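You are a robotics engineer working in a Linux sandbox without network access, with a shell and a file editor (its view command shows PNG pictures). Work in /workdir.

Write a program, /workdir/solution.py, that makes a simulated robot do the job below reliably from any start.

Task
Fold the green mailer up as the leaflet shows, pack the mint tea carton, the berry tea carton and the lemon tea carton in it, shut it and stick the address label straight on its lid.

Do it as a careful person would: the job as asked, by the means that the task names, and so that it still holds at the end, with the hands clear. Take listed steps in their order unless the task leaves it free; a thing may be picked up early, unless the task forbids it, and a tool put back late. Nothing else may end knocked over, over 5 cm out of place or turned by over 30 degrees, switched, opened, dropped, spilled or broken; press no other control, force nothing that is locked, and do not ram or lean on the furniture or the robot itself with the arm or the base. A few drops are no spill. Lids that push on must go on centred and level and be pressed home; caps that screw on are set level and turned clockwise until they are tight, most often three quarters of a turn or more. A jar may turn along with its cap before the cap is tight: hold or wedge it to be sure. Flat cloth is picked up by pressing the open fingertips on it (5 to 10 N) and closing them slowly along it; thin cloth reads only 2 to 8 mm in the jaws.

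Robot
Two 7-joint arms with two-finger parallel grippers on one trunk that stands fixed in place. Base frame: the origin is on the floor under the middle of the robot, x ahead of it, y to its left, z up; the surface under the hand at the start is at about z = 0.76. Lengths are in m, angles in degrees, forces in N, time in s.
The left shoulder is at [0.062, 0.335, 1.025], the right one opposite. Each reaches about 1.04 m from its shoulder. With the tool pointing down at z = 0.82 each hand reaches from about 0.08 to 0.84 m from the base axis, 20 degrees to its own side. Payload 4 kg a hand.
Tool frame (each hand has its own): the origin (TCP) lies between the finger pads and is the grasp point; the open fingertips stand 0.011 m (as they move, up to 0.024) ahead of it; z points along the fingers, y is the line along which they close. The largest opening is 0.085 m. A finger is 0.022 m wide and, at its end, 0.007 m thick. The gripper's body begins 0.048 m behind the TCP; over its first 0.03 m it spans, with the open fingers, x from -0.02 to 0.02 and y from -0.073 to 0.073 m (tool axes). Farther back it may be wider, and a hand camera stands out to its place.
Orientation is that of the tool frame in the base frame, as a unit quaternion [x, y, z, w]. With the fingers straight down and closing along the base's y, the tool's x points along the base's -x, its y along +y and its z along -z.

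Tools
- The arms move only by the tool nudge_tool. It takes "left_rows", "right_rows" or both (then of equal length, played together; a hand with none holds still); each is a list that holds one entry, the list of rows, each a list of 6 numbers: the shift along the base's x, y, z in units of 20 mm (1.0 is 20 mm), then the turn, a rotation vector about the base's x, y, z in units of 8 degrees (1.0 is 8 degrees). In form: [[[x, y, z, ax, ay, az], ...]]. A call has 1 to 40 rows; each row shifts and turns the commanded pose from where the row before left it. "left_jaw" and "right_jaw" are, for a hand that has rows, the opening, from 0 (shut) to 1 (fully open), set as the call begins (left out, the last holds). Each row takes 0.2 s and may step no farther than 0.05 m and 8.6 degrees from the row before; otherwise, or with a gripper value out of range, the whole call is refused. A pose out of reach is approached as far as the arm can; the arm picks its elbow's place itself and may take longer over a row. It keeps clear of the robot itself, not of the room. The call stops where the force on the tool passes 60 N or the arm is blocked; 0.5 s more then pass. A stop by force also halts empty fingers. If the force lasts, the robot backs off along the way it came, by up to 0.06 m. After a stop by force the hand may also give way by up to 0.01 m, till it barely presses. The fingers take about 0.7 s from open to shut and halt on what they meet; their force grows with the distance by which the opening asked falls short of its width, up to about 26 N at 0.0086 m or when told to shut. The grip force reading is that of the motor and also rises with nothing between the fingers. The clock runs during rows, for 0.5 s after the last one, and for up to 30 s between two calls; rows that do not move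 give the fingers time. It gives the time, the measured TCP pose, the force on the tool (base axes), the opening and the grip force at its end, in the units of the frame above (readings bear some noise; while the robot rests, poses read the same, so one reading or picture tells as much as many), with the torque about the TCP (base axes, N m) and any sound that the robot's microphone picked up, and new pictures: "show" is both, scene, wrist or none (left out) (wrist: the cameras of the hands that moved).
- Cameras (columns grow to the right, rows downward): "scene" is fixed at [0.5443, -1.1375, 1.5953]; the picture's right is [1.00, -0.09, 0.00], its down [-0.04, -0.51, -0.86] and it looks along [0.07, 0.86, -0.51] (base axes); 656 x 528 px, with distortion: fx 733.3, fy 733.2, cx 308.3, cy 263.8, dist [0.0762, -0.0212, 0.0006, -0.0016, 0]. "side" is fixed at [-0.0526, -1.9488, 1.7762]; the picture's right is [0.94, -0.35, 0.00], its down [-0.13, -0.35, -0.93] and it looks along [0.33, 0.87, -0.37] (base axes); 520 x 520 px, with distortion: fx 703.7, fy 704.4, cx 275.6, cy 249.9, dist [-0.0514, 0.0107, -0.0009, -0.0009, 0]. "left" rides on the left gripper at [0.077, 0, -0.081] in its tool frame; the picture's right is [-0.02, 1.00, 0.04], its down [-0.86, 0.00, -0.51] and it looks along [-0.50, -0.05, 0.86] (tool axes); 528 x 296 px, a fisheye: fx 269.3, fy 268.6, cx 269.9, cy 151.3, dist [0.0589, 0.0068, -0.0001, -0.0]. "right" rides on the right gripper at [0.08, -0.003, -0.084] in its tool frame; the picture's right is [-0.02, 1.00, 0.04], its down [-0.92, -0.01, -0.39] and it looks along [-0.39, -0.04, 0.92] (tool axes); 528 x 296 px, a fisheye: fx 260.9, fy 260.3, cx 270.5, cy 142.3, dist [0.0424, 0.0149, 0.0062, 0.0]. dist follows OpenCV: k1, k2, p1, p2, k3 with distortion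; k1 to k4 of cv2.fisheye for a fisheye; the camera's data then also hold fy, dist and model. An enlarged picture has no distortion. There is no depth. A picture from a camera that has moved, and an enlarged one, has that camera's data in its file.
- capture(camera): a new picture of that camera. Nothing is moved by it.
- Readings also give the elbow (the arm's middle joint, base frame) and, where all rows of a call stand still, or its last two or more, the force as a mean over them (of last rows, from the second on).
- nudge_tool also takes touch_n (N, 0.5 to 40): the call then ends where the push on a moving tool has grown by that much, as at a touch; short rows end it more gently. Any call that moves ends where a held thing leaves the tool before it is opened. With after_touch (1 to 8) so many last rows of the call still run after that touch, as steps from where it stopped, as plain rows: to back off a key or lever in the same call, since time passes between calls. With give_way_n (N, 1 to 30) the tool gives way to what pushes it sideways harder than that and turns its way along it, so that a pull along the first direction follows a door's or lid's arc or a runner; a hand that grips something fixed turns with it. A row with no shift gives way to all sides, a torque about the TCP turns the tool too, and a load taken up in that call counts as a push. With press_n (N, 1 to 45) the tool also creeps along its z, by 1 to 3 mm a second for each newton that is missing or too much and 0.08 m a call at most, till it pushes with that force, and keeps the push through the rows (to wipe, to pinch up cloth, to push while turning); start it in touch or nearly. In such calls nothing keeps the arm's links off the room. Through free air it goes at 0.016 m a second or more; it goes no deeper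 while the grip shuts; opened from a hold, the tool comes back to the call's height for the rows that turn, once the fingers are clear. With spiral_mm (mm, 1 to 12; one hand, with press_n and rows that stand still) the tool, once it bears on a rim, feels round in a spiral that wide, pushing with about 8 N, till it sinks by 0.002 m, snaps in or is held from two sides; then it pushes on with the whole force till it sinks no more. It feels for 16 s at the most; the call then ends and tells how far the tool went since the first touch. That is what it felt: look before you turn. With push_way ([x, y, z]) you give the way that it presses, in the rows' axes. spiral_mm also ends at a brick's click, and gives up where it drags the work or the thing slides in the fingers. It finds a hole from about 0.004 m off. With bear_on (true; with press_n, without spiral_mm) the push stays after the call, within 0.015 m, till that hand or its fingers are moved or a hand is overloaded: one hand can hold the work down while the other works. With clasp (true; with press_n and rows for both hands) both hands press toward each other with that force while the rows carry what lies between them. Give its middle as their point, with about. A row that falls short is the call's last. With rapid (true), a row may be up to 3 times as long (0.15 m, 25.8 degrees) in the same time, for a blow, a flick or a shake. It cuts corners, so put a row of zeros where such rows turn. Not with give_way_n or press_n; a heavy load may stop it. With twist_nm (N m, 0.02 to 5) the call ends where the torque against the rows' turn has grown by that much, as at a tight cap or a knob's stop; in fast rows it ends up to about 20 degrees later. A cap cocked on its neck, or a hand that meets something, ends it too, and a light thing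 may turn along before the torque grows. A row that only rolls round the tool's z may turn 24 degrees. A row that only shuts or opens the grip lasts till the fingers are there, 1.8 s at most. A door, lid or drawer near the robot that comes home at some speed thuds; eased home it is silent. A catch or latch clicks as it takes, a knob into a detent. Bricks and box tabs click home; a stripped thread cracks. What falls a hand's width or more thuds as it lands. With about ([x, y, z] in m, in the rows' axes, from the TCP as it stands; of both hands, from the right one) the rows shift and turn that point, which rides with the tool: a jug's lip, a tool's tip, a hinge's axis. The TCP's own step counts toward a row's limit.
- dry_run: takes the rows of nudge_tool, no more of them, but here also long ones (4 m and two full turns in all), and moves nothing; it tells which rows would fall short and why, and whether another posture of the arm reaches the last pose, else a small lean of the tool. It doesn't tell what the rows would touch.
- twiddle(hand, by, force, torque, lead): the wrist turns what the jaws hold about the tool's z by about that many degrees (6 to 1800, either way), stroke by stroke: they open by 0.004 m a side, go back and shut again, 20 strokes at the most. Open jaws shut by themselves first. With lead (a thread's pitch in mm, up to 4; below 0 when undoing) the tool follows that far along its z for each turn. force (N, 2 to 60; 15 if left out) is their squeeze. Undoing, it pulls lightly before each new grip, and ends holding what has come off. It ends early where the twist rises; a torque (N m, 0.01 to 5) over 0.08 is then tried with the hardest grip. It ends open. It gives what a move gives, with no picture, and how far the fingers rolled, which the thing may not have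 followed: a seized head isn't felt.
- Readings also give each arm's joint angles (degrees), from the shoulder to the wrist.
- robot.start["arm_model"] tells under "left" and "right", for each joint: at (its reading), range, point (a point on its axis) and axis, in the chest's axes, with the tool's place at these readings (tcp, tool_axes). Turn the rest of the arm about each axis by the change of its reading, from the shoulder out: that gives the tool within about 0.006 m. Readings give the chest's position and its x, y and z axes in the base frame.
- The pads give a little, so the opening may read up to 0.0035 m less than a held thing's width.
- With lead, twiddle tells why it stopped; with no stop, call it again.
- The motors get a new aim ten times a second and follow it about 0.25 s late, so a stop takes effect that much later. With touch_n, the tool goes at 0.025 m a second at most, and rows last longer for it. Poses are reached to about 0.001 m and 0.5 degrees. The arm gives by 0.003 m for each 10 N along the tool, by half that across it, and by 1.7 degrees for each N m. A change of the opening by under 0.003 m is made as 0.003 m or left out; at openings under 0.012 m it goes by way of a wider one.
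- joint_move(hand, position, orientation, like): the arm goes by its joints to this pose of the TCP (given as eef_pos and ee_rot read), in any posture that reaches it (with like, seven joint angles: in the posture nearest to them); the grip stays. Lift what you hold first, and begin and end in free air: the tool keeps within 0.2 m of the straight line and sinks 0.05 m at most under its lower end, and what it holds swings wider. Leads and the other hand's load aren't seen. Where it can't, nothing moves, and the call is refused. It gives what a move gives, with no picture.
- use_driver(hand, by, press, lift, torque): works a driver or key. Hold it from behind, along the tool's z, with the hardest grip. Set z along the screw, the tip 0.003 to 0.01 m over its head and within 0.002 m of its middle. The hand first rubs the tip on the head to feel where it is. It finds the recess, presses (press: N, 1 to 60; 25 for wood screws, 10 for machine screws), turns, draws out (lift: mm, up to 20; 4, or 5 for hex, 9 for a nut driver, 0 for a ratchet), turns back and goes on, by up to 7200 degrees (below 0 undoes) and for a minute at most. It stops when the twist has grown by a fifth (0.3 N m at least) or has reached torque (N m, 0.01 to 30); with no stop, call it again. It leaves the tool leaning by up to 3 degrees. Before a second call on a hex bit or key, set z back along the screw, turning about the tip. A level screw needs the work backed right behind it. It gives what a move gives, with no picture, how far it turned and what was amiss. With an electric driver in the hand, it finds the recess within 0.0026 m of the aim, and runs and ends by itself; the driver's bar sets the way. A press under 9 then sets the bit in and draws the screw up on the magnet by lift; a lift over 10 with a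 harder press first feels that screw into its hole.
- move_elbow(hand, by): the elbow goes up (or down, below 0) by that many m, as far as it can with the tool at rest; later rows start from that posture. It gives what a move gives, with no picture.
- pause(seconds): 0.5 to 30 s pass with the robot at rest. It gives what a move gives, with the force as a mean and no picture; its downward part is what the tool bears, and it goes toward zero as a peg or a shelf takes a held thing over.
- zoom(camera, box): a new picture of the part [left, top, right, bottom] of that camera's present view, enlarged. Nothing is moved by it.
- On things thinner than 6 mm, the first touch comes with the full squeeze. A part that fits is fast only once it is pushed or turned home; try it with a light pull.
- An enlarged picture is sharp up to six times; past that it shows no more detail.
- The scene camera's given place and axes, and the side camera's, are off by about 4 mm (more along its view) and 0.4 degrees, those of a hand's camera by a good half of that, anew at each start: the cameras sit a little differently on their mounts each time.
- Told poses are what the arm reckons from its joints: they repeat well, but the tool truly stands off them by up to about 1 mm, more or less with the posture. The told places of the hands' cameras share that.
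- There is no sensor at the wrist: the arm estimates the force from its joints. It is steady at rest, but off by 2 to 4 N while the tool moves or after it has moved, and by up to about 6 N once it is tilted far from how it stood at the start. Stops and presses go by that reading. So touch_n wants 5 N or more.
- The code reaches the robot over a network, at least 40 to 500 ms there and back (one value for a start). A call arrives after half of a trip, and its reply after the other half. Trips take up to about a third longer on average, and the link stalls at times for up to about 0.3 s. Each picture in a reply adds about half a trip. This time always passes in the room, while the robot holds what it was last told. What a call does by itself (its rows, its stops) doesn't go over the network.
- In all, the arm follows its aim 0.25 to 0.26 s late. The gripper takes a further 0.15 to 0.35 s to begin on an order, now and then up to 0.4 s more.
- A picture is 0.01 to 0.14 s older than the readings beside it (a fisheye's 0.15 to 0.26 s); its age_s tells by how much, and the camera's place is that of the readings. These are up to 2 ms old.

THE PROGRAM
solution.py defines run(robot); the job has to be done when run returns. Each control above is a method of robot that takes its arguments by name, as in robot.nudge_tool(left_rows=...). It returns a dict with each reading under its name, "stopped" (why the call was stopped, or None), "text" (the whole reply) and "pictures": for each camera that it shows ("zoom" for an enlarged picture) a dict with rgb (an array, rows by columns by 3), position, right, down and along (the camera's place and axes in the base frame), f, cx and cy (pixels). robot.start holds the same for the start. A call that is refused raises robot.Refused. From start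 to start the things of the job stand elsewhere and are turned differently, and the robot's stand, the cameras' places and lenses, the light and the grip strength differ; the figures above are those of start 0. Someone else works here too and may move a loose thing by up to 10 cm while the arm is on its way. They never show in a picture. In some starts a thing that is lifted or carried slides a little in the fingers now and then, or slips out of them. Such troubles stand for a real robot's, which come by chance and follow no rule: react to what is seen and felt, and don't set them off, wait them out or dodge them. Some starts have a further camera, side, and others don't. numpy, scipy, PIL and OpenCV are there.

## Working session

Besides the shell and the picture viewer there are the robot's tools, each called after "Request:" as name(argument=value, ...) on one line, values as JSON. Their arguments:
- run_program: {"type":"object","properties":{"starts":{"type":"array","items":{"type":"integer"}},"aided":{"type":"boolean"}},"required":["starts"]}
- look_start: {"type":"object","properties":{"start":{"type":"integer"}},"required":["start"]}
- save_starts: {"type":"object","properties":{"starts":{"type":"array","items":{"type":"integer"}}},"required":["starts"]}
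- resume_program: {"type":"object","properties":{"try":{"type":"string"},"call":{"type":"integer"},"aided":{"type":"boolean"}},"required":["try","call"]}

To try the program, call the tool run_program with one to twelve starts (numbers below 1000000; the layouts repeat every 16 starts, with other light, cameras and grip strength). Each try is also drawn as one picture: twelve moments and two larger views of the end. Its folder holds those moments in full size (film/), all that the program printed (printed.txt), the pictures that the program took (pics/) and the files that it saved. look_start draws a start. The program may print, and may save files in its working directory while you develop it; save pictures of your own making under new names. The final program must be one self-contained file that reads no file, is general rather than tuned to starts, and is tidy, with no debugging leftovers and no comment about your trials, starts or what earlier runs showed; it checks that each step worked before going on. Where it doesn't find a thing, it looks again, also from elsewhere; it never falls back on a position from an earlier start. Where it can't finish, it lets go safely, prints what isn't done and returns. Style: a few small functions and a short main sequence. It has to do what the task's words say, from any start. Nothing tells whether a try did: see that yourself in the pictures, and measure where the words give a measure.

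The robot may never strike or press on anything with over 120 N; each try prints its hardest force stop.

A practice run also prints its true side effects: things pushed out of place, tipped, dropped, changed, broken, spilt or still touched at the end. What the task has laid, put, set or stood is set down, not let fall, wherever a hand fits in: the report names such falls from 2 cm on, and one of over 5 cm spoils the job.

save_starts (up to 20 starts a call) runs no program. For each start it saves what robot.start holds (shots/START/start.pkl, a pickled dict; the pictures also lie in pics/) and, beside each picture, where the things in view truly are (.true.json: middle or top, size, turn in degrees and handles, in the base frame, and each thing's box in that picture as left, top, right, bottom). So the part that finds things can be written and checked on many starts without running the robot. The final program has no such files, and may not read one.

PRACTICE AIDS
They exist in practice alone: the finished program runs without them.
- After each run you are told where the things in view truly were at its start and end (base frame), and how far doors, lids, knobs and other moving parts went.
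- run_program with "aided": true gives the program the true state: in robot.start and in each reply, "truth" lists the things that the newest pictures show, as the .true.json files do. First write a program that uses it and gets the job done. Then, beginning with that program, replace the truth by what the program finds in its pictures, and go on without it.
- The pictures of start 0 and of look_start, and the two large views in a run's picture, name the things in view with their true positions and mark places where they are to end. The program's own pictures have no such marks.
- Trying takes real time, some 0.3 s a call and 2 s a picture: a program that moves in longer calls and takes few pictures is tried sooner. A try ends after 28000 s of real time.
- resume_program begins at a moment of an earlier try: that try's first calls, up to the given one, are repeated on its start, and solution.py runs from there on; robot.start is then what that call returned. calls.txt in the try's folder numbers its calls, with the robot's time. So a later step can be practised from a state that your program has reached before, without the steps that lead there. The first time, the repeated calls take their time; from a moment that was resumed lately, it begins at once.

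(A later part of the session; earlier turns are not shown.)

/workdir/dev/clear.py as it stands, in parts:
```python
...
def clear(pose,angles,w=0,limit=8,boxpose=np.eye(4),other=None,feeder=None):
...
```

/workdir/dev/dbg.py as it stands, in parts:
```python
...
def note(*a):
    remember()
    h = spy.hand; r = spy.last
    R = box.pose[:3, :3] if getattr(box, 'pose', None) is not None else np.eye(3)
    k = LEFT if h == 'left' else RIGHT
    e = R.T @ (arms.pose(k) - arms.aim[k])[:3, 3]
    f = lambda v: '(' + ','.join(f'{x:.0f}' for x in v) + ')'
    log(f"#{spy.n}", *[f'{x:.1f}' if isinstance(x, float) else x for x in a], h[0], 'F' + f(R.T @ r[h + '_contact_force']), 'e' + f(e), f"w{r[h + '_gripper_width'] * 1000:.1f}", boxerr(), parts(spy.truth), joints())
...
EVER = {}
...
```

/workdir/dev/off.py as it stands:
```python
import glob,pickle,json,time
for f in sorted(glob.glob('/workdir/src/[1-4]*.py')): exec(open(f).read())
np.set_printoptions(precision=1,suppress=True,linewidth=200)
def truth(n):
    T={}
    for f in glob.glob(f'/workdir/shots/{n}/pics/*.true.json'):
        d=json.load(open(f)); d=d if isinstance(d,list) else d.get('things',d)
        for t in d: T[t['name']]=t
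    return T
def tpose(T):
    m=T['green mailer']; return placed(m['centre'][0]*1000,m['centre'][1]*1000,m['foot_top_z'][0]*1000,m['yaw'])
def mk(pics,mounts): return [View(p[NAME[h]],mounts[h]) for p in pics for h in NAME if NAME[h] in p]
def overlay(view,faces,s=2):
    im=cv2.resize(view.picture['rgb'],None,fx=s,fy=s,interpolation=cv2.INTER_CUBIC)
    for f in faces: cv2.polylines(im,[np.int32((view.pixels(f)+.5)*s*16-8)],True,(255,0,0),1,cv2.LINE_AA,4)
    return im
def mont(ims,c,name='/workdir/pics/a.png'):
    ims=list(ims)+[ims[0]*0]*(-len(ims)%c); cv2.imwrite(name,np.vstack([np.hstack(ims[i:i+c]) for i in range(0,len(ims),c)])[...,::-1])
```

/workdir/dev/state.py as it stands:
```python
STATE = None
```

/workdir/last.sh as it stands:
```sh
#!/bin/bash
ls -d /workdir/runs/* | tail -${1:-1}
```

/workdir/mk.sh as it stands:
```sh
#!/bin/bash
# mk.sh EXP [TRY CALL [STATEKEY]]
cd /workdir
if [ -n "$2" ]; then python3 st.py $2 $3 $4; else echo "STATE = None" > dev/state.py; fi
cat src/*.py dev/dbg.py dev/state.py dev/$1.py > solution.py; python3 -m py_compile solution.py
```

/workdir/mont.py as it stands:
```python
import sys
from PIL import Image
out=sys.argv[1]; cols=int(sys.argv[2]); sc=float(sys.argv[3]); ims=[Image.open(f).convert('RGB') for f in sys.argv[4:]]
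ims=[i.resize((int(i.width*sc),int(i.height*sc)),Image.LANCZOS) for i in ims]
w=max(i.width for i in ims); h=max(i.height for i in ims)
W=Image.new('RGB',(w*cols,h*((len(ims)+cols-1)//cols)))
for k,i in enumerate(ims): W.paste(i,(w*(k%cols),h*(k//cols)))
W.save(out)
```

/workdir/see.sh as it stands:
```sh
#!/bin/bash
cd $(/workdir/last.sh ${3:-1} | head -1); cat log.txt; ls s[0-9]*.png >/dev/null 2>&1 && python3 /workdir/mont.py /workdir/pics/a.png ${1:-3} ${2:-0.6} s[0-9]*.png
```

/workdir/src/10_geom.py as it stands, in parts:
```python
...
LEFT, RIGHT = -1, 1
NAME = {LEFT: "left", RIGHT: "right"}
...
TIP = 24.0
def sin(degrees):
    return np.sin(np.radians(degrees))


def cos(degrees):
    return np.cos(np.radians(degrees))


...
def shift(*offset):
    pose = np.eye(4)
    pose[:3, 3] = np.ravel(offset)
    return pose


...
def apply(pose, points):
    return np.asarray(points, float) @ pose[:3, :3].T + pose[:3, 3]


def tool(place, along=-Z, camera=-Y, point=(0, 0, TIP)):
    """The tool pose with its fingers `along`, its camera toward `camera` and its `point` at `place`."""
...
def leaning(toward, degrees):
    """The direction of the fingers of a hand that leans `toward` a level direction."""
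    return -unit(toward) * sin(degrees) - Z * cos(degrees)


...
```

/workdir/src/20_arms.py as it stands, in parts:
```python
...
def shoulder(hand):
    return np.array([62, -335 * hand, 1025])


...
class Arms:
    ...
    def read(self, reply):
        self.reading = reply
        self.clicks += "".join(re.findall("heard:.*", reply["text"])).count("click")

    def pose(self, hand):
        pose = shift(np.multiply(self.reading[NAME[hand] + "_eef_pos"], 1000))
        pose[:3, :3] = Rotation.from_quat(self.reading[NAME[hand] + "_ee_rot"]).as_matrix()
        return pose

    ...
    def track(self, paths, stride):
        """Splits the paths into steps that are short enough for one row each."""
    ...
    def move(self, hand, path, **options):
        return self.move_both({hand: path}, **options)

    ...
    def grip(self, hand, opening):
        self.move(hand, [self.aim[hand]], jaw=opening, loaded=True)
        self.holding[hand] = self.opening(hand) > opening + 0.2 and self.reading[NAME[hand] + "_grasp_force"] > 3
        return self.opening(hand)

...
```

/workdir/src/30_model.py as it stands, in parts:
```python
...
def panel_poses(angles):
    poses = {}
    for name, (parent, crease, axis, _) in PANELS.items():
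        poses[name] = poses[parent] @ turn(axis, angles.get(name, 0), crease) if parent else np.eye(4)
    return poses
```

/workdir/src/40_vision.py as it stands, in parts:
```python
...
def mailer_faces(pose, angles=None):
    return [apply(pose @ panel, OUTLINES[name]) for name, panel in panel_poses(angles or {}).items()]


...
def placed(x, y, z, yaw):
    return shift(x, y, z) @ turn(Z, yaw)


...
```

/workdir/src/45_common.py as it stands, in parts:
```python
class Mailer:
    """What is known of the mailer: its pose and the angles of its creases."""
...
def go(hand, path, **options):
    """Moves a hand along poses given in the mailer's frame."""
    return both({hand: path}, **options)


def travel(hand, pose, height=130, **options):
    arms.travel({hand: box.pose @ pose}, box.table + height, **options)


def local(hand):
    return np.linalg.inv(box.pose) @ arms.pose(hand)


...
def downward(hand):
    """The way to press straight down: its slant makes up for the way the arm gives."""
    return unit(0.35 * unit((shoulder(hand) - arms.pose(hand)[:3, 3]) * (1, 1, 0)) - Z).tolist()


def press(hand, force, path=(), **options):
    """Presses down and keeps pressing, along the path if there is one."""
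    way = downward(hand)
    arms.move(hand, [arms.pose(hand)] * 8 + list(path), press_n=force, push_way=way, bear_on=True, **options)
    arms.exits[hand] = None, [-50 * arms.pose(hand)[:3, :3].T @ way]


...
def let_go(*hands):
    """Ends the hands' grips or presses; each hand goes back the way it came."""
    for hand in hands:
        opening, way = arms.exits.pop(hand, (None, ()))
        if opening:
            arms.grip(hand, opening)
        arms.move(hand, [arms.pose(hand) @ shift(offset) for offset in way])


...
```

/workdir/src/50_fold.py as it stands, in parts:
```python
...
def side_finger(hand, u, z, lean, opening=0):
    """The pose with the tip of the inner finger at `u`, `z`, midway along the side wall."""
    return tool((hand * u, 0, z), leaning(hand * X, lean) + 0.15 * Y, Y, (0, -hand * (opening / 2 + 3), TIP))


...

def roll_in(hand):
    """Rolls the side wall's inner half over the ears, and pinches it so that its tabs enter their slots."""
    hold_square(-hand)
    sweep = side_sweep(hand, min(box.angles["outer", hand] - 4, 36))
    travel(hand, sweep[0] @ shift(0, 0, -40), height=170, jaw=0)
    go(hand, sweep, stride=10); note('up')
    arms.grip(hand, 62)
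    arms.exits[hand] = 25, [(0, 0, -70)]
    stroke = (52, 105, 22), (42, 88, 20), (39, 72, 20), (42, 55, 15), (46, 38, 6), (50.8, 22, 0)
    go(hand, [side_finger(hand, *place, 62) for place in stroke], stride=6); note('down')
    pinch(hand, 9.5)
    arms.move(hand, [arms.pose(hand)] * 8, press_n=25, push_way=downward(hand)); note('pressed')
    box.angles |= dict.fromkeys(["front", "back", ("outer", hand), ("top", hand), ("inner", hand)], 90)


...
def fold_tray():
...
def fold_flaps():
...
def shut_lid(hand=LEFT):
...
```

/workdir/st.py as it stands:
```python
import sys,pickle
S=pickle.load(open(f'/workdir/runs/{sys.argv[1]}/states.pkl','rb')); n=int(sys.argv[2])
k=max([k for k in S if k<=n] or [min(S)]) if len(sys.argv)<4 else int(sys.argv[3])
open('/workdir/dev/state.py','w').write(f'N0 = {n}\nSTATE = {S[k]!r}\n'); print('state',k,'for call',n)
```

```bash
cd /workdir && grep -E "slid|goal" runs/049_start*/log.txt | cut -c10-130; echo; grep -A4 "borne" runs/049_start20/log.txt | cut -c1-130; echo;  grep -B2 -A12 -m1 "borne" runs/049_start16/log.txt | cut -c1-150; echo; grep -E "see mailer" runs/049_start20/log.txt | cut -c1-150 | sed -n '7p;10,12p;15p;18p'; python3 - <<'EOF'
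exec(open('/workdir/dev/clear.py').read())
for o,t,i in ((90,70,109),(90,72,108),(90,74,107),(90,77,102),(90,78,101),(90,80,99),(90,82,98),(90,90,90)):
    P=panel_poses({('outer',1):o,('top',1):t,('inner',1):i})['inner',1]; print(o,t,i,np.round(apply(P,[(229,0,1.5),(232,0,1.5)])[:,[0,2]],1).tolist())
EOF
```

```text
start16/log.txt:   goal [506.6  53.1 760.4 -90. ] 1
start16/log.txt:#17 slid [3.8 0.3 6.2] r F(-1,1,8) e(-2,3,6) w0.0 box(-5,11,1,-2,t0)  
start17/log.txt:   goal [ 485.  -105.5  756.1  -90. ] 1
start17/log.txt:#16 slid [-4.8 -1.5  8. ] r F(4,-1,9) e(2,3,5) w0.0 box(3,0,1,2,t0)  
start20/log.txt:   goal [485.  -22.4 764.8 -90. ] 1
start20/log.txt:#16 slid [3.  2.3 9.8] r F(-1,5,10) e(-1,5,6) w0.0 box(-1,8,2,0,t0)  
start25/log.txt:   goal [485.   31.4 752.3 -90. ] 9
start25/log.txt:#17 slid [-4.7 -1.3 11.1] r F(5,0,8) e(5,0,6) w0.0 box(23,1,1,17,t0)  
start25/log.txt:   goal [485.   32.8 752.9 -90. ] 7
start25/log.txt:#38 slid [-4.8 -2.6 10.1] r F(5,2,9) e(5,3,6) w0.0 box(29,9,1,22,t0)  
start25/log.txt:   goal [485.   36.  752.7 -90. ] 6
start25/log.txt:#59 slid [-3.5 -5.  11.3] r F(5,2,9) e(3,3,6) w0.0 box(21,9,1,15,t0)  

#154 borne l F(-3,2,10) e(0,0,5) w3.1 box(1,-1,2,0,t1) B=87 F=87 lid=-33 Ro=43 
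#158 up r F(0,0,0) e(0,0,1) w0.0 box(1,-1,2,0,t0) lid=-34 Ri=3 Ro=84 Rt=4 
#160 down r F(-1,0,4) e(-1,0,1) w62.9 box(1,-1,2,0,t0) B=87 F=85 lid=-34 Ri=51 Ro=89 Rt=94 
#161 taken r F(4,2,5) e(2,-0,1) w9.5 box(2,-1,2,1,t0) B=86 F=85 lid=-33 Ri=111 Ro=90 Rt=69 
#162 pressed r F(4,-1,26) e(0,0,0) w9.2 box(2,-1,2,1,t0) B=86 F=85 lid=-33 Ri=111 Ro=90 Rt=69 

#152 taken l F(-2,2,1) e(-0,-1,-0) w3.2 box(-0,1,2,-0,t1) B=73 F=87 lid=-31 Ro=43 
#153 lid l F(-1,1,1) e(-0,-0,-0) w3.2 box(1,-0,2,1,t0) B=88 F=88 lid=-33 Ro=43 
#155 borne l F(-1,0,9) e(-0,1,5) w3.2 box(1,-0,2,1,t1) B=88 F=87 lid=-34 Ro=43 
#159 up r F(1,-0,1) e(-1,0,2) w0.0 box(1,-0,1,1,t0) lid=-34 Ri=3 Ro=85 Rt=4 
#161 down r F(-2,-0,2) e(-1,0,1) w62.8 box(1,-0,1,1,t0) B=87 F=85 lid=-34 Ri=52 Ro=89 Rt=95 
#162 taken r F(0,-1,3) e(0,1,1) w20.0 box(5,-0,2,2,t0) B=86 F=85 lid=-33 Ri=85 Ro=89 Rt=83 
   TROUBLE roll_in the fingers missed the card
#170 [17] see mailer q=0.64 [511.5  52.  759.9 -89.9] err [ 0.  -0.5 -0.1  0.1] tilt 0 F=85 B=79 lid=-27 Lo=45 Ro=54 | Lo=43 Ri=46 Ro=50 Rt=51
#173 taken r F(-1,1,14) e(-1,1,7) w54.5 box(9,-20,1,-0,t0) B=90 F=92 lid=-28 Rbe=151 Ri=67 Ro=69 Rt=48 
   TROUBLE roll_in the fingers missed the card
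   ! 175 nudge_tool ['stopped in row 2 (right hand): the held thing left the tool; the commanded pose is now the measured one']
#179 [18] see mailer q=0.63 [493.2  38.9 759.9 -89.3] err [ 0.1  0.2 -0.1 -0.3] tilt 0 F=85 B=83 lid=-28 Lo=44 Ro=55 | Ri=46 Ro=50 Rt=51
#182 taken r F(-1,-1,16) e(-2,1,8) w55.2 box(4,-16,1,-2,t0) B=86 F=88 lid=-30 Rbe=142 Rfe=139 Ri=74 Ro=64 Rt=43 
   TROUBLE roll_in the fingers missed the card
   ! 184 nudge_tool ['stopped in row 2 (right hand): the held thing left the tool; the commanded pose is now the measured one']

#61 [6] see mailer q=0.79 [521.2 -22.8 767.2 -90.1] err [ 0.8  0.2  0.2 -0.1] tilt 0 F=85 B=74 lid=-30 | 
#86 [9] see mailer q=0.79 [521.3 -22.7 767.2 -90.1] err [-0.3  0.3  0.2 -0.1] tilt 0 F=85 B=73 lid=-28 | 
#111 [10] see mailer q=0.79 [521.5 -21.9 767.2 -89.6] err [-0.1  0.5  0.2  0.4] tilt 0 F=85 B=74 lid=-28 | 
#128 [11] see mailer q=0.66 [520.8 -19.9 767.2 -89.4] err [-0.1 -0.2  0.2 -0.4] tilt 0 F=85 B=71 lid=-27 Lo=45 | Lo=44
#145 [14] see mailer q=0.69 [520.8 -19.3 767.2 -89.3] err [ 0.3 -0.2  0.2 -0.3] tilt 0 F=85 B=70 lid=-28 Lo=45 Ro=45 | Lo=43 Ro=43
#170 [17] see mailer q=0.62 [519.8 -20.7 767.2 -88.7] err [-0.3  0.8  0.2  0.3] tilt 0 lid=-33 Lo=44 | Lo=43 Ri=110 Ro=90 Rt=69
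90 70 109 [[80.8, 5.9], [80.7, 2.9]]
90 72 108 [[81.8, 5.7], [81.8, 2.7]]
90 74 107 [[82.9, 5.5], [83.0, 2.5]]
90 77 102 [[80.5, 5.1], [80.5, 2.1]]
90 78 101 [[80.5, 5.0], [80.4, 2.0]]
90 80 99 [[80.4, 4.8], [80.4, 1.8]]
90 82 98 [[81.6, 4.5], [81.6, 1.5]]
90 90 90 [[81.5, 3.6], [81.5, 0.6]]
```

```bash
cd /workdir
cat > dev/x4.py <<'EOF'
def tab(*a):
    if 'green mailer right wall top' not in spy.truth or 'green mailer right inner wall' not in spy.truth: spy.capture(camera='right')
    g = lambda n: EVER['green mailer right ' + n]['now']
    P = panel_poses({('outer', 1): g('outer wall'), ('top', 1): g('wall top'), ('inner', 1): g('inner wall')})['inner', 1]
    note(*a, 'tab', apply(P, (232, 0, 1.5))[[0, 2]], 'z', float(apply(local(RIGHT), (0, 0, TIP))[2]), 'g', arms.reading['right_grasp_force'])
def main():
    hand = RIGHT
    arms.grip(hand, 26); tab('26')
    go(hand, [side_finger(hand, 52, 9, 0, 62)], stride=2); tab('low')
    for k in range(4):
        w = arms.grip(hand, 0); tab('pinch')
        if w < 11: break
        arms.grip(hand, w + 3); tab('open')
    arms.grip(hand, 10); tab('10')
    arms.grip(hand, 0); tab('pinch')
    arms.move(hand, [arms.pose(hand)] * 10, press_n=45, push_way=downward(hand)); tab('pressed')
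    arms.grip(hand, 14); tab('open')
    let_go(hand)
    travel(hand, tool((hand * 83, -10, 77), leaning(X, 1) + 0.15 * Y, Y), height=80, jaw=0)
    for f in (10, 20, 30, 45):
        press(hand, f); tab('top', f)
    let_go(hand); tab('end')
EOF
./mk.sh x4 049_start16 161
```

```text
state 161 for call 161
```

Request:
resume_program(try="049_start16", call=161, aided=true)

```text
start 16: the program ran to its end; ended at 493 s after 18 calls; force stops 0; side effects: parcel lid is still touched; parcel left dust is still touched; parcel right side is still touched; parcel right inner is still touched; picture: runs/050_start16/film.png
truly, at the start (base frame, m): green mailer middle [0.567, 0.086, 0.761], turned -100.0 degrees; mint tea carton middle [0.446, 0.412, 0.776], turned 104.0 degrees; green mailer inside top [0.571, 0.085, 0.763], turned -100.0 degrees; berry tea carton middle [0.515, 0.448, 0.776], turned 115.0 degrees; lemon tea carton middle [0.583, 0.468, 0.776], turned -70.0 degrees; address label middle [0.535, -0.247, 0.835], turned -115.0 degrees; tea carton board middle [0.519, 0.431, 0.764], turned -68.0 degrees; green mailer left inner wall middle [0.601, 0.279, 0.761], turned to 0.0 degrees (shut 90.0, open 0.0); green mailer left wall top middle [0.595, 0.243, 0.761], turned to 0.0 degrees (shut 90.0, open 0.0); green mailer left front ear middle [0.501, 0.208, 0.761], turned to -0.0 degrees (shut 90.0, open 0.0); green mailer right front ear middle [0.463, -0.007, 0.761], turned to -0.0 degrees (shut 90.0, open 0.0); green mailer right wall top middle [0.539, -0.072, 0.761], turned to 0.0 degrees (shut 90.0, open 0.0); green mailer right inner wall middle [0.533, -0.108, 0.761], turned to 0.0 degrees (shut 90.0, open 0.0);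 green mailer left outer wall middle [0.588, 0.206, 0.761], turned to -0.0 degrees (shut 90.0, open 0.0); green mailer right outer wall middle [0.546, -0.035, 0.761], turned to -0.0 degrees (shut 90.0, open 0.0); green mailer front wall middle [0.481, 0.101, 0.761], turned to 0.0 degrees (shut 90.0, open 0.0)
truly, at the end (base frame, m): green mailer middle [0.521, 0.045, 0.772], turned -90.0 degrees; mint tea carton middle [0.446, 0.412, 0.776], turned 104.0 degrees; green mailer inside top [0.525, 0.046, 0.774], turned -90.0 degrees; berry tea carton middle [0.515, 0.448, 0.776], turned 115.0 degrees; lemon tea carton middle [0.583, 0.468, 0.776], turned -70.0 degrees; address label middle [0.535, -0.247, 0.835], turned -115.0 degrees; green mailer right front ear middle [0.492, -0.037, 0.814], turned to 89.5 degrees (shut 90.0, open 0.0); green mailer left lid wing middle [0.611, 0.156, 0.871], turned to 2.2 degrees (shut 90.0, open 0.0); green mailer right inner wall middle [0.524, -0.034, 0.813], turned to 94.6 degrees (shut 90.0, open 0.0); green mailer right outer wall middle [0.524, -0.04, 0.813], turned to 89.6 degrees (shut 90.0, open 0.0); green mailer right wall top middle [0.526, -0.034, 0.847], turned to 85.8 degrees (shut 90.0, open 0.0); green mailer right back ear middle [0.554, -0.037, 0.81], turned to 89.5 degrees (shut 90.0, open 0.0); green mailer lid middle [0.612, 0.054, 0.878], turned to -32.1 degrees (shut 90.0, open 0.0); green mailer front wall middle [0.468, 0.048, 0.809], turned to 87.9 degrees (shut 90.0, open 0.0); green mailer tuck flap middle [0.662, 0.059, 0.944], turned to -0.0 degrees (shut 90.0, open 0.0); green mailer left back ear middle [0.553, 0.133, 0.797], turned to 89.2 degrees (shut 90.0, open 0.0)
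truly, parts that move: green mailer left inner wall turns from 90 (shut) to 0 (open) degrees: 0 at the start, 0 to 7 on the way, 1.3 at the end; green mailer left wall top turns from 90 (shut) to 0 (open) degrees: 0 at the start, 0 to 7.8 on the way, 1.2 at the end; green mailer left front ear turns from 90 (shut) to 0 (open) degrees: -0 at the start, -14.9 to 151.5 on the way, 88.8 at the end; green mailer right front ear turns from 90 (shut) to 0 (open) degrees: -0 at the start, -14.9 to 150.7 on the way, 89.5 at the end; green mailer right wall top turns from 90 (shut) to 0 (open) degrees: 0 at the start, 0 to 95.1 on the way, 85.8 at the end; green mailer right inner wall turns from 90 (shut) to 0 (open) degrees: 0 at the start, 0 to 101.7 on the way, 94.6 at the end; green mailer left outer wall turns from 90 (shut) to 0 (open) degrees: -0 at the start, -0 to 81.8 on the way, 43.1 at the end; green mailer right outer wall turns from 90 (shut) to 0 (open) degrees: -0 at the start, -0 to 90.3 on the way, 89.6 at the end
```

```bash
cd /workdir && ./see.sh | sed 's/box([^)]*)//; s/lid=[-0-9]*//' | cut -c1-130; ./mk.sh x4 049_start20 160
```

```text
#162 26 tab [61.   3.6] z 21.6 g 1.3 r F(-3,1,-0) e(-1,-0,-1) w26.4  B=86 F=85  Ri=68 Ro=89 Rt=95 
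#163 low tab [61.2  3.5] z 15.0 g 3.6 r F(-7,-0,9) e(-4,1,6) w27.6  B=86 F=85  Ri=68 Ro=89 Rt=95 
#164 pinch tab [67.7  3.4] z 15.5 g 23.5 r F(-2,-1,10) e(-2,1,6) w20.8  B=86 F=85  Ri=87 Ro=89 Rt=81 
#165 open tab [80.7  2.1] z 16.3 g 0.0 r F(0,-0,-1) e(1,1,7) w24.4  B=87 F=85  Ri=102 Ro=90 Rt=78 
#166 pinch tab [82.   1.9] z 16.4 g 24.0 r F(-0,-0,-1) e(1,0,7) w9.6  B=87 F=85  Ri=101 Ro=90 Rt=79 
#167 10 tab [80.8  1.9] z 16.4 g 0.4 r F(-1,0,-1) e(1,0,7) w10.4  B=87 F=85  Ri=100 Ro=90 Rt=79 
   ! 168 nudge_tool ['heard: click, click']
#168 pinch tab [82.1  1.7] z 16.3 g 23.7 r F(-1,0,-0) e(1,0,7) w9.6  B=87 F=86  Ri=100 Ro=90 Rt=80 
#169 pressed tab [81.9  1.5] z 4.4 g 23.9 r F(-6,4,44) e(0,0,0) w9.6  B=88 F=87  Ri=98 Ro=90 Rt=82 
#170 open tab [80.8  1.5] z 5.0 g 0.4 r F(-2,-0,2) e(-0,-0,1) w13.6  B=88 F=88  Ri=97 Ro=90 Rt=82 
#174 top 10 tab [81.9  1.5] z 58.8 g 23.7 r F(1,-6,11) e(0,0,0) w10.0  F=88  Ri=98 Ro=90 Rt=83 
#175 top 20 tab [81.9  1.5] z 40.7 g 24.0 r F(-4,-3,14) e(0,0,0) w10.0  F=88  Ri=98 Ro=90 Rt=83 
#176 top 30 tab [81.9  1.4] z 40.6 g 24.0 r F(-5,-2,31) e(0,0,0) w10.0  F=88  Ri=97 Ro=90 Rt=83 
#177 top 45 tab [81.9  1.2] z 20.5 g 23.1 r F(-13,6,33) e(0,0,0) w10.0  F=88  Ri=95 Ro=90 Rt=86 
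#178 end tab [82.   1.1] z 39.2 g 23.6 r F(1,-3,-9) e(13,-11,-28) w11.2  F=88  Ri=95 Ro=90 Rt=86 
RESULT mint  [-367.  -75.   23. -166.] t0 berry [-403.   -6.   23. -155.] t0 lemon [-423.   62.   23.   20.] t0 addre [292.  14.  
state 160 for call 160
```

Request:
resume_program(try="049_start20", call=160, aided=true)

```text
start 20: the program ran to its end; ended at 477 s after 16 calls; force stops 0; side effects: parcel lid is still touched; parcel left dust is still touched; parcel right side is still touched; parcel right inner is still touched; picture: runs/051_start20/film.png
truly, at the start (base frame, m): green mailer middle [0.508, -0.015, 0.769], turned -87.0 degrees; mint tea carton middle [0.686, 0.309, 0.784], turned -83.0 degrees; green mailer inside top [0.512, -0.014, 0.77], turned -87.0 degrees; berry tea carton middle [0.533, 0.317, 0.784], turned 121.0 degrees; lemon tea carton middle [0.619, 0.327, 0.784], turned 86.0 degrees; address label middle [0.482, -0.356, 0.843], turned -75.0 degrees; green mailer right front ear middle [0.427, -0.127, 0.769], turned to -0.0 degrees (shut 90.0, open 0.0); green mailer front wall middle [0.421, -0.019, 0.769], turned to 0.0 degrees (shut 90.0, open 0.0); green mailer right outer wall middle [0.514, -0.137, 0.769], turned to -0.0 degrees (shut 90.0, open 0.0); green mailer right wall top middle [0.516, -0.174, 0.769], turned to 0.0 degrees (shut 90.0, open 0.0); green mailer right inner wall middle [0.517, -0.211, 0.769], turned to 0.0 degrees (shut 90.0, open 0.0); green mailer right back ear middle [0.6, -0.119, 0.769], turned to 0.0 degrees (shut 90.0, open 0.0); green mailer back wall middle [0.596, -0.011, 0.769], turned to -0.0 degrees (shut 90.0, open 0.0); green mailer left inner wall middle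 [0.499, 0.182, 0.769], turned to 0.0 degrees (shut 90.0, open 0.0); green mailer left front ear middle [0.417, 0.09, 0.769], turned to -0.0 degrees (shut 90.0, open 0.0); tea carton board middle [0.606, 0.322, 0.771], turned 88.0 degrees
truly, at the end (base frame, m): green mailer middle [0.519, -0.024, 0.776], turned -89.0 degrees; mint tea carton middle [0.686, 0.309, 0.784], turned -83.0 degrees; green mailer inside top [0.523, -0.024, 0.777], turned -89.0 degrees; berry tea carton middle [0.533, 0.317, 0.784], turned 121.0 degrees; lemon tea carton middle [0.619, 0.327, 0.784], turned 86.0 degrees; address label middle [0.482, -0.356, 0.843], turned -75.0 degrees; green mailer left lid wing middle [0.609, 0.085, 0.878], turned to 1.1 degrees (shut 90.0, open 0.0); green mailer right wall top middle [0.525, -0.106, 0.847], turned to 94.0 degrees (shut 90.0, open 0.0); green mailer right front ear middle [0.492, -0.108, 0.815], turned to 89.5 degrees (shut 90.0, open 0.0); green mailer right outer wall middle [0.523, -0.111, 0.814], turned to 89.6 degrees (shut 90.0, open 0.0); green mailer right inner wall middle [0.523, -0.104, 0.814], turned to 86.4 degrees (shut 90.0, open 0.0); green mailer right back ear middle [0.554, -0.107, 0.811], turned to 89.5 degrees (shut 90.0, open 0.0); green mailer lid middle [0.611, -0.017, 0.882], turned to -30.6 degrees (shut 90.0, open 0.0); green mailer front wall middle [0.466, -0.023, 0.813], turned to 87.9 degrees (shut 90.0, open 0.0); green mailer tuck flap middle [0.661, -0.013, 0.948], turned to -0.0 degrees (shut 90.0, open 0.0); green mailer left back ear middle [0.551, 0.063, 0.804], turned to 89.8 degrees (shut 90.0, open 0.0)
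truly, parts that move: green mailer right front ear turns from 90 (shut) to 0 (open) degrees: -0 at the start, -14.8 to 151.1 on the way, 89.5 at the end; green mailer front wall turns from 90 (shut) to 0 (open) degrees: 0 at the start, 0 to 142.2 on the way, 87.9 at the end; green mailer right outer wall turns from 90 (shut) to 0 (open) degrees: -0 at the start, -0 to 90.4 on the way, 89.6 at the end; green mailer right wall top turns from 90 (shut) to 0 (open) degrees: 0 at the start, 0 to 94.9 on the way, 94 at the end; green mailer right inner wall turns from 90 (shut) to 0 (open) degrees: 0 at the start, 0 to 110.2 on the way, 86.4 at the end; green mailer right back ear turns from 90 (shut) to 0 (open) degrees: 0 at the start, -0.9 to 153.2 on the way, 89.5 at the end; green mailer back wall turns from 90 (shut) to 0 (open) degrees: -0 at the start, -0.2 to 138.3 on the way, 87 at the end; green mailer left inner wall turns from 90 (shut) to 0 (open) degrees: 0 at the start, 0 to 7.4 on the way, 1.2 at the end
```

```bash
cd /workdir && ./see.sh | sed 's/box([^)]*)//; s/lid=[-0-9]*//' | cut -c1-130
```

```text
#161 26 tab [61.3  3.6] z 21.6 g 1.0 r F(-2,1,1) e(-1,-0,-1) w26.5  B=86 F=85  Ri=69 Ro=89 Rt=94 
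#162 low tab [61.4  3.5] z 14.4 g 4.2 r F(-6,1,10) e(-3,1,5) w26.9  B=86 F=85  Ri=69 Ro=89 Rt=94 
#163 pinch tab [82.   2.9] z 14.4 g 41.1 r F(3,-3,10) e(3,1,5) w9.5  B=86 F=85  Ri=110 Ro=90 Rt=70 
#164 10 tab [81.9  2.1] z 14.6 g 0.8 r F(-1,0,1) e(2,1,6) w9.5  B=86 F=85  Ri=103 Ro=90 Rt=78 
#165 pinch tab [82.   2.1] z 14.5 g 40.7 r F(-1,0,0) e(2,1,5) w9.2  B=86 F=85  Ri=103 Ro=90 Rt=78 
   ! 166 nudge_tool ['heard: click, click']
#166 pressed tab [82.1  1.3] z 12.5 g 41.3 r F(-0,-2,48) e(0,0,0) w9.5  B=87 F=87  Ri=96 Ro=90 Rt=84 
#167 open tab [80.8  1.3] z 12.7 g 0.1 r F(-0,-0,1) e(1,0,0) w13.9  B=87 F=88  Ri=95 Ro=90 Rt=85 
#171 top 10 tab [82.   1.4] z 58.0 g 41.1 r F(3,-4,11) e(0,0,0) w9.9  F=88  Ri=97 Ro=90 Rt=83 
#172 top 20 tab [82.   1.4] z 51.9 g 40.8 r F(3,-6,24) e(0,0,0) w9.9  F=88  Ri=97 Ro=90 Rt=83 
#173 top 30 tab [81.9  1.4] z 51.9 g 40.9 r F(3,-6,34) e(0,0,0) w9.9  F=88  Ri=97 Ro=90 Rt=83 
#174 top 45 tab [82.   0.1] z 49.3 g 41.0 r F(3,-4,48) e(0,0,0) w9.9  F=88  Ri=86 Ro=90 Rt=95 
#175 end tab [82.   0.2] z 61.3 g 40.4 r F(3,-3,-6) e(6,-11,-35) w9.9  F=88  Ri=86 Ro=90 Rt=94 
RESULT mint  [-330.  173.   26.    6.] t0 berry [-341.   20.   26. -150.] t0 lemon [-349.  106.   26.  175.] t0 addre [331. -43.  
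```

```bash
cd /workdir
python3 - <<'EOF'
p='/workdir/src/50_fold.py'; s=open(p).read()
a=s.index("    pinch(hand, 9.5)\n"); b=s.index("    box.angles |= dict.fromkeys")
s=s[:a]+"    seat_tabs(hand)\n"+s[b:]
s=s.replace('''def roll_in(hand):
    """Rolls the side wall's inner half over the ears, and pinches it so that its tabs enter their slots."""''','''def seat_tabs(hand):
    """Pinches the side wall flat, eases the grip so that the tabs sink into their slots, and pushes it down."""
    arms.grip(hand, 26)
    go(hand, [side_finger(hand, 52, 12, 0, 62)], stride=2)
    for _ in range(8):
        if arms.grip(hand, 0) < 11:
            break
        note('stalled')
        arms.grip(hand, arms.opening(hand) + 3.5)
    arms.grip(hand, 10)
    pinch(hand, 9.5)
    arms.move(hand, [arms.pose(hand)] * 8, press_n=45, push_way=downward(hand)); note('pressed')
    arms.grip(hand, 10)


def roll_in(hand):
    """Rolls the side wall's inner half over the ears."""''')
s=s.replace("arms.exits[hand] = 25, [(0, 0, -70)]","arms.exits[hand] = 25, [(0, 0, -85)]")
open(p,'w').write(s)
p='/workdir/src/45_common.py'; s=open(p).read()
s=s.replace("""        arms.move(hand, [arms.pose(hand) @ shift(offset) for offset in way])
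""","""        path = [arms.pose(hand) @ shift(offset) for offset in way]
        arms.move(hand, path)
        if path and np.linalg.norm((path[-1] - arms.pose(hand))[:3, 3]) > 5:
            arms.move(hand, path[-1:])
""")
open(p,'w').write(s)
EOF
cat > dev/fake.py <<'EOF'
import glob,sys,inspect
for f in sorted(glob.glob('/workdir/src/*.py')): exec(open(f).read())
np.set_printoptions(precision=0,suppress=True,linewidth=200)
note=log=seen=lambda *a,**k:None
REC=[]
class FakeArms(Arms):
    def __init__(s):
        s.aim={h:tool((500,-h*200,1000),-Z,h*Y) for h in NAME}; s.exits={}; s.holding={}; s.clicks=0; s.reading={n+'_joint angles':[0]*7 for n in NAME.values()}
    def pose(s,h): return s.aim[h]
    def force(s,h): return np.zeros(3)
    def opening(s,h): return 3
    def move_both(s,paths,stride=30,**k):
        names=[f.function for f in inspect.stack()[1:9]]
        step=next((n for n in names if n not in('move','go','both','travel','take','rise','press','<lambda>','grip','pinch')),'?')
        for st in s.track(paths,30):
            for h in paths: REC.append((step+('*' if 'travel' in names else ''),h,st[h]))
        s.aim=dict(s.aim); s.aim.update({h:p[-1] for h,p in paths.items() if len(p)})
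        return True
    def route(s,h,goal,height): return [shift(0,0,max(0,height-goal[2,3]))@goal,goal]
    def travel(s,goals,height,**k):
        for h,g in goals.items():
            REC.append(('up*',h,shift(0,0,max(0,height-s.aim[h][2,3]))@s.aim[h])); s.aim[h]=s.route(h,g,height)[0]
        s.move_both({h:s.route(h,g,height) for h,g in goals.items()})
    def grip(s,h,o): return 3
    def wait(s,t): pass
    def look(s,*h): return []
def pinch(*a): pass
def _loc(s,v,shapes=({},)): s.angles|=shapes[0]; return True
Mailer.locate=_loc
def feel_table(*a): pass
def lock_tabs(hand,c): travel(hand,tool((hand*83,0,77)),height=110)
def sim(x,y,fn):
    global arms,box
    REC.clear(); arms=FakeArms(); box=Mailer(); box.pose=placed(x,y,760,-90); box.home=box.pose.copy(); fn()
    out={}
    for step,h,T in REC:
        d=np.linalg.norm(apply(T,(0,0,-309))-shoulder(h)); k=(step,NAME[h][0]); lo,hi=out.get(k,(999,0)); out[k]=(min(lo,d),max(hi,d))
    return ' '.join(f'{k[0]}:{k[1]}={v:.0f}' for k,lh in out.items() for v in lh if v<262 and v==lh[0] or v>705 and v==lh[1])
EOF
python3 - <<'EOF'
exec(open('/workdir/dev/fake.py').read())
def al(): fold_tray(); fold_flaps(); shut_lid()
for x,y in ((485,-140),(485,-107),(500,-60),(485,-29),(485,20),(485,80),(485,120),(560,120),(560,-10),(545,-120)): print(x,y,sim(x,y,al))
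EOF
```

```text
485 -140 fold_ears:l=784
485 -107 fold_ears:l=760
500 -60 fold_ears:l=726
485 -29 fold_ears:l=705
485 20 
485 80 fold_ears:r=740 take_lid*:l=707 take_lid:l=707
485 120 fold_ears:r=769 take_lid*:l=716 take_lid:l=716
560 120 up*:l=714 let_go:l=715 fold_back_wall*:l=745 fold_back_wall:l=743 bend_back:l=725 fold_ears*:r=705 fold_ears:r=797 take_lid*:l=755 take_lid:l=755 fold_tuck*:r=719
560 -10 fold_back_wall*:l=719 fold_back_wall:l=717 bend_back:l=710 fold_ears:r=711 fold_ears:l=723 take_lid*:l=734 take_lid:l=734
545 -120 fold_ears:l=786 take_lid*:l=719 take_lid:l=719
```

```bash
cd /workdir && python3 - <<'EOF'
exec(open('/workdir/dev/clear.py').read())
def eg(hand,angle,lean,r=124,v=96,rise=72):
    flat = tool((hand * r, v, 1.5), (-hand * sin(lean), -cos(lean), 0), -hand * X)
    return panel_poses({'back': rise, ("back ear", hand): angle})["back ear", hand] @ flat
for lean in (32,24,18,12,6):
  for lid in (-22,-28):
    print(lean,lid,[clear(eg(-1,a,lean),{'front':88,'back':72,'lid':lid,('back ear',-1):a,('front ear',-1):89},3,12).replace('L back ear','E') for a in (0,140,153)], apply(eg(-1,153,lean),(0,0,-309)))
EOF
python3 - <<'EOF'
exec(open('/workdir/dev/off.py').read())
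import pickle,json,glob
for i in range(16):
    T={}
    for f in glob.glob(f'/workdir/shots/{i}/pics/*.true.json'):
        d=json.load(open(f)); d=d if isinstance(d,list) else d.get('things',d)
        for t in d: T[t['name']]=t
    m=T['green mailer']; P=placed(m['centre'][0]*1000,m['centre'][1]*1000,760,m['yaw'])
    print(i,'x',round(max(485,np.vstack(mailer_faces(P))[:,0].min()+75)),'lab',[round(c*1000) for c in T['address label']['centre'][:2]],'brd',[round(c*1000) for c in T.get('tea carton board',{'centre':[0,0]})['centre'][:2]],end=' | ')
EOF
```

```text
32 -22 ['E:-13(pad), L wing:7(link)', 'back:11(finger), E:-13(pad)', 'back:2(finger), lid:-51(knuckle), E:-13(pad)'] [107.  61. 340.]
32 -28 ['E:-13(pad), L wing:7(link)', 'back:11(finger), E:-13(pad)', 'back:2(finger), lid:3(knuckle), E:-13(pad)'] [107.  61. 340.]
24 -22 ['E:-13(pad), L wing:-2(link)', 'back:10(finger), E:-13(pad), lid:10(knuckle)', 'back:2(finger), lid:-52(knuckle), E:-13(pad)'] [ 71.  86. 355.]
24 -28 ['E:-13(pad), L wing:-2(link)', 'back:10(finger), E:-13(pad)', 'back:2(finger), lid:1(knuckle), E:-13(pad)'] [ 71.  86. 355.]
18 -22 ['E:-15(pad), L wing:-9(link)', 'back:10(finger), E:-15(pad), lid:7(knuckle)', 'back:1(finger), lid:-52(knuckle), E:-15(pad)'] [ 42. 103. 363.]
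18 -28 ['E:-15(pad), L wing:-9(palm)', 'back:10(finger), E:-15(pad), lid:10(knuckle)', 'back:1(finger), lid:-52(knuckle), E:-15(pad)'] [ 42. 103. 363.]
12 -22 ['E:-16(pad), L wing:-17(palm)', 'back:9(finger), E:-16(pad), lid:4(knuckle), L wing:10(camera)', 'back:1(finger), lid:-52(knuckle), E:-16(pad)'] [ 12. 121. 366.]
12 -28 ['E:-16(pad), L wing:-17(palm)', 'back:9(finger), E:-16(pad), lid:7(knuckle)', 'back:1(finger), lid:-52(knuckle), E:-16(pad)'] [ 12. 121. 366.]
6 -22 ['E:-17(pad), L wing:-24(palm), tuck:6(vision)', 'back:9(finger), E:-17(pad), lid:-52(knuckle), L wing:2(camera), tuck:5(vision)', 'back:1(finger), lid:-52(knuckle), E:-17(pad), L wing:6(camera), tuck:6(vision)'] [-19. 137. 367.]
6 -28 ['E:-17(pad), L wing:-24(palm)', 'back:9(finger), E:-17(pad), lid:3(knuckle), L wing:9(camera)', 'back:1(finger), lid:-52(knuckle), E:-17(pad)'] [-19. 137. 367.]
0 x 507 lab [535, -247] brd [519, 431] | 1 x 485 lab [400, -415] brd [529, 239] | 2 x 543 lab [565, -190] brd [601, 439] | 3 x 507 lab [506, -268] brd [584, 421] | 4 x 485 lab [482, -356] brd [606, 322] | 5 x 485 lab [539, -262] brd [570, 390] | 6 x 485 lab [543, -449] brd [578, 234] | 7 x 485 lab [474, -358] brd [494, 364] | 8 x 485 lab [445, -289] brd [429, 377] | 9 x 485 lab [528, -276] brd [561, 352] | 10 x 528 lab [564, -339] brd [0, 0] | 11 x 485 lab [388, -254] brd [422, 415] | 12 x 485 lab [487, -322] brd [486, 413] | 13 x 485 lab [494, -385] brd [486, 392] | 14 x 485 lab [430, -241] brd [408, 402] | 15 x 485 lab [449, -286] brd [593, 317] | 
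```

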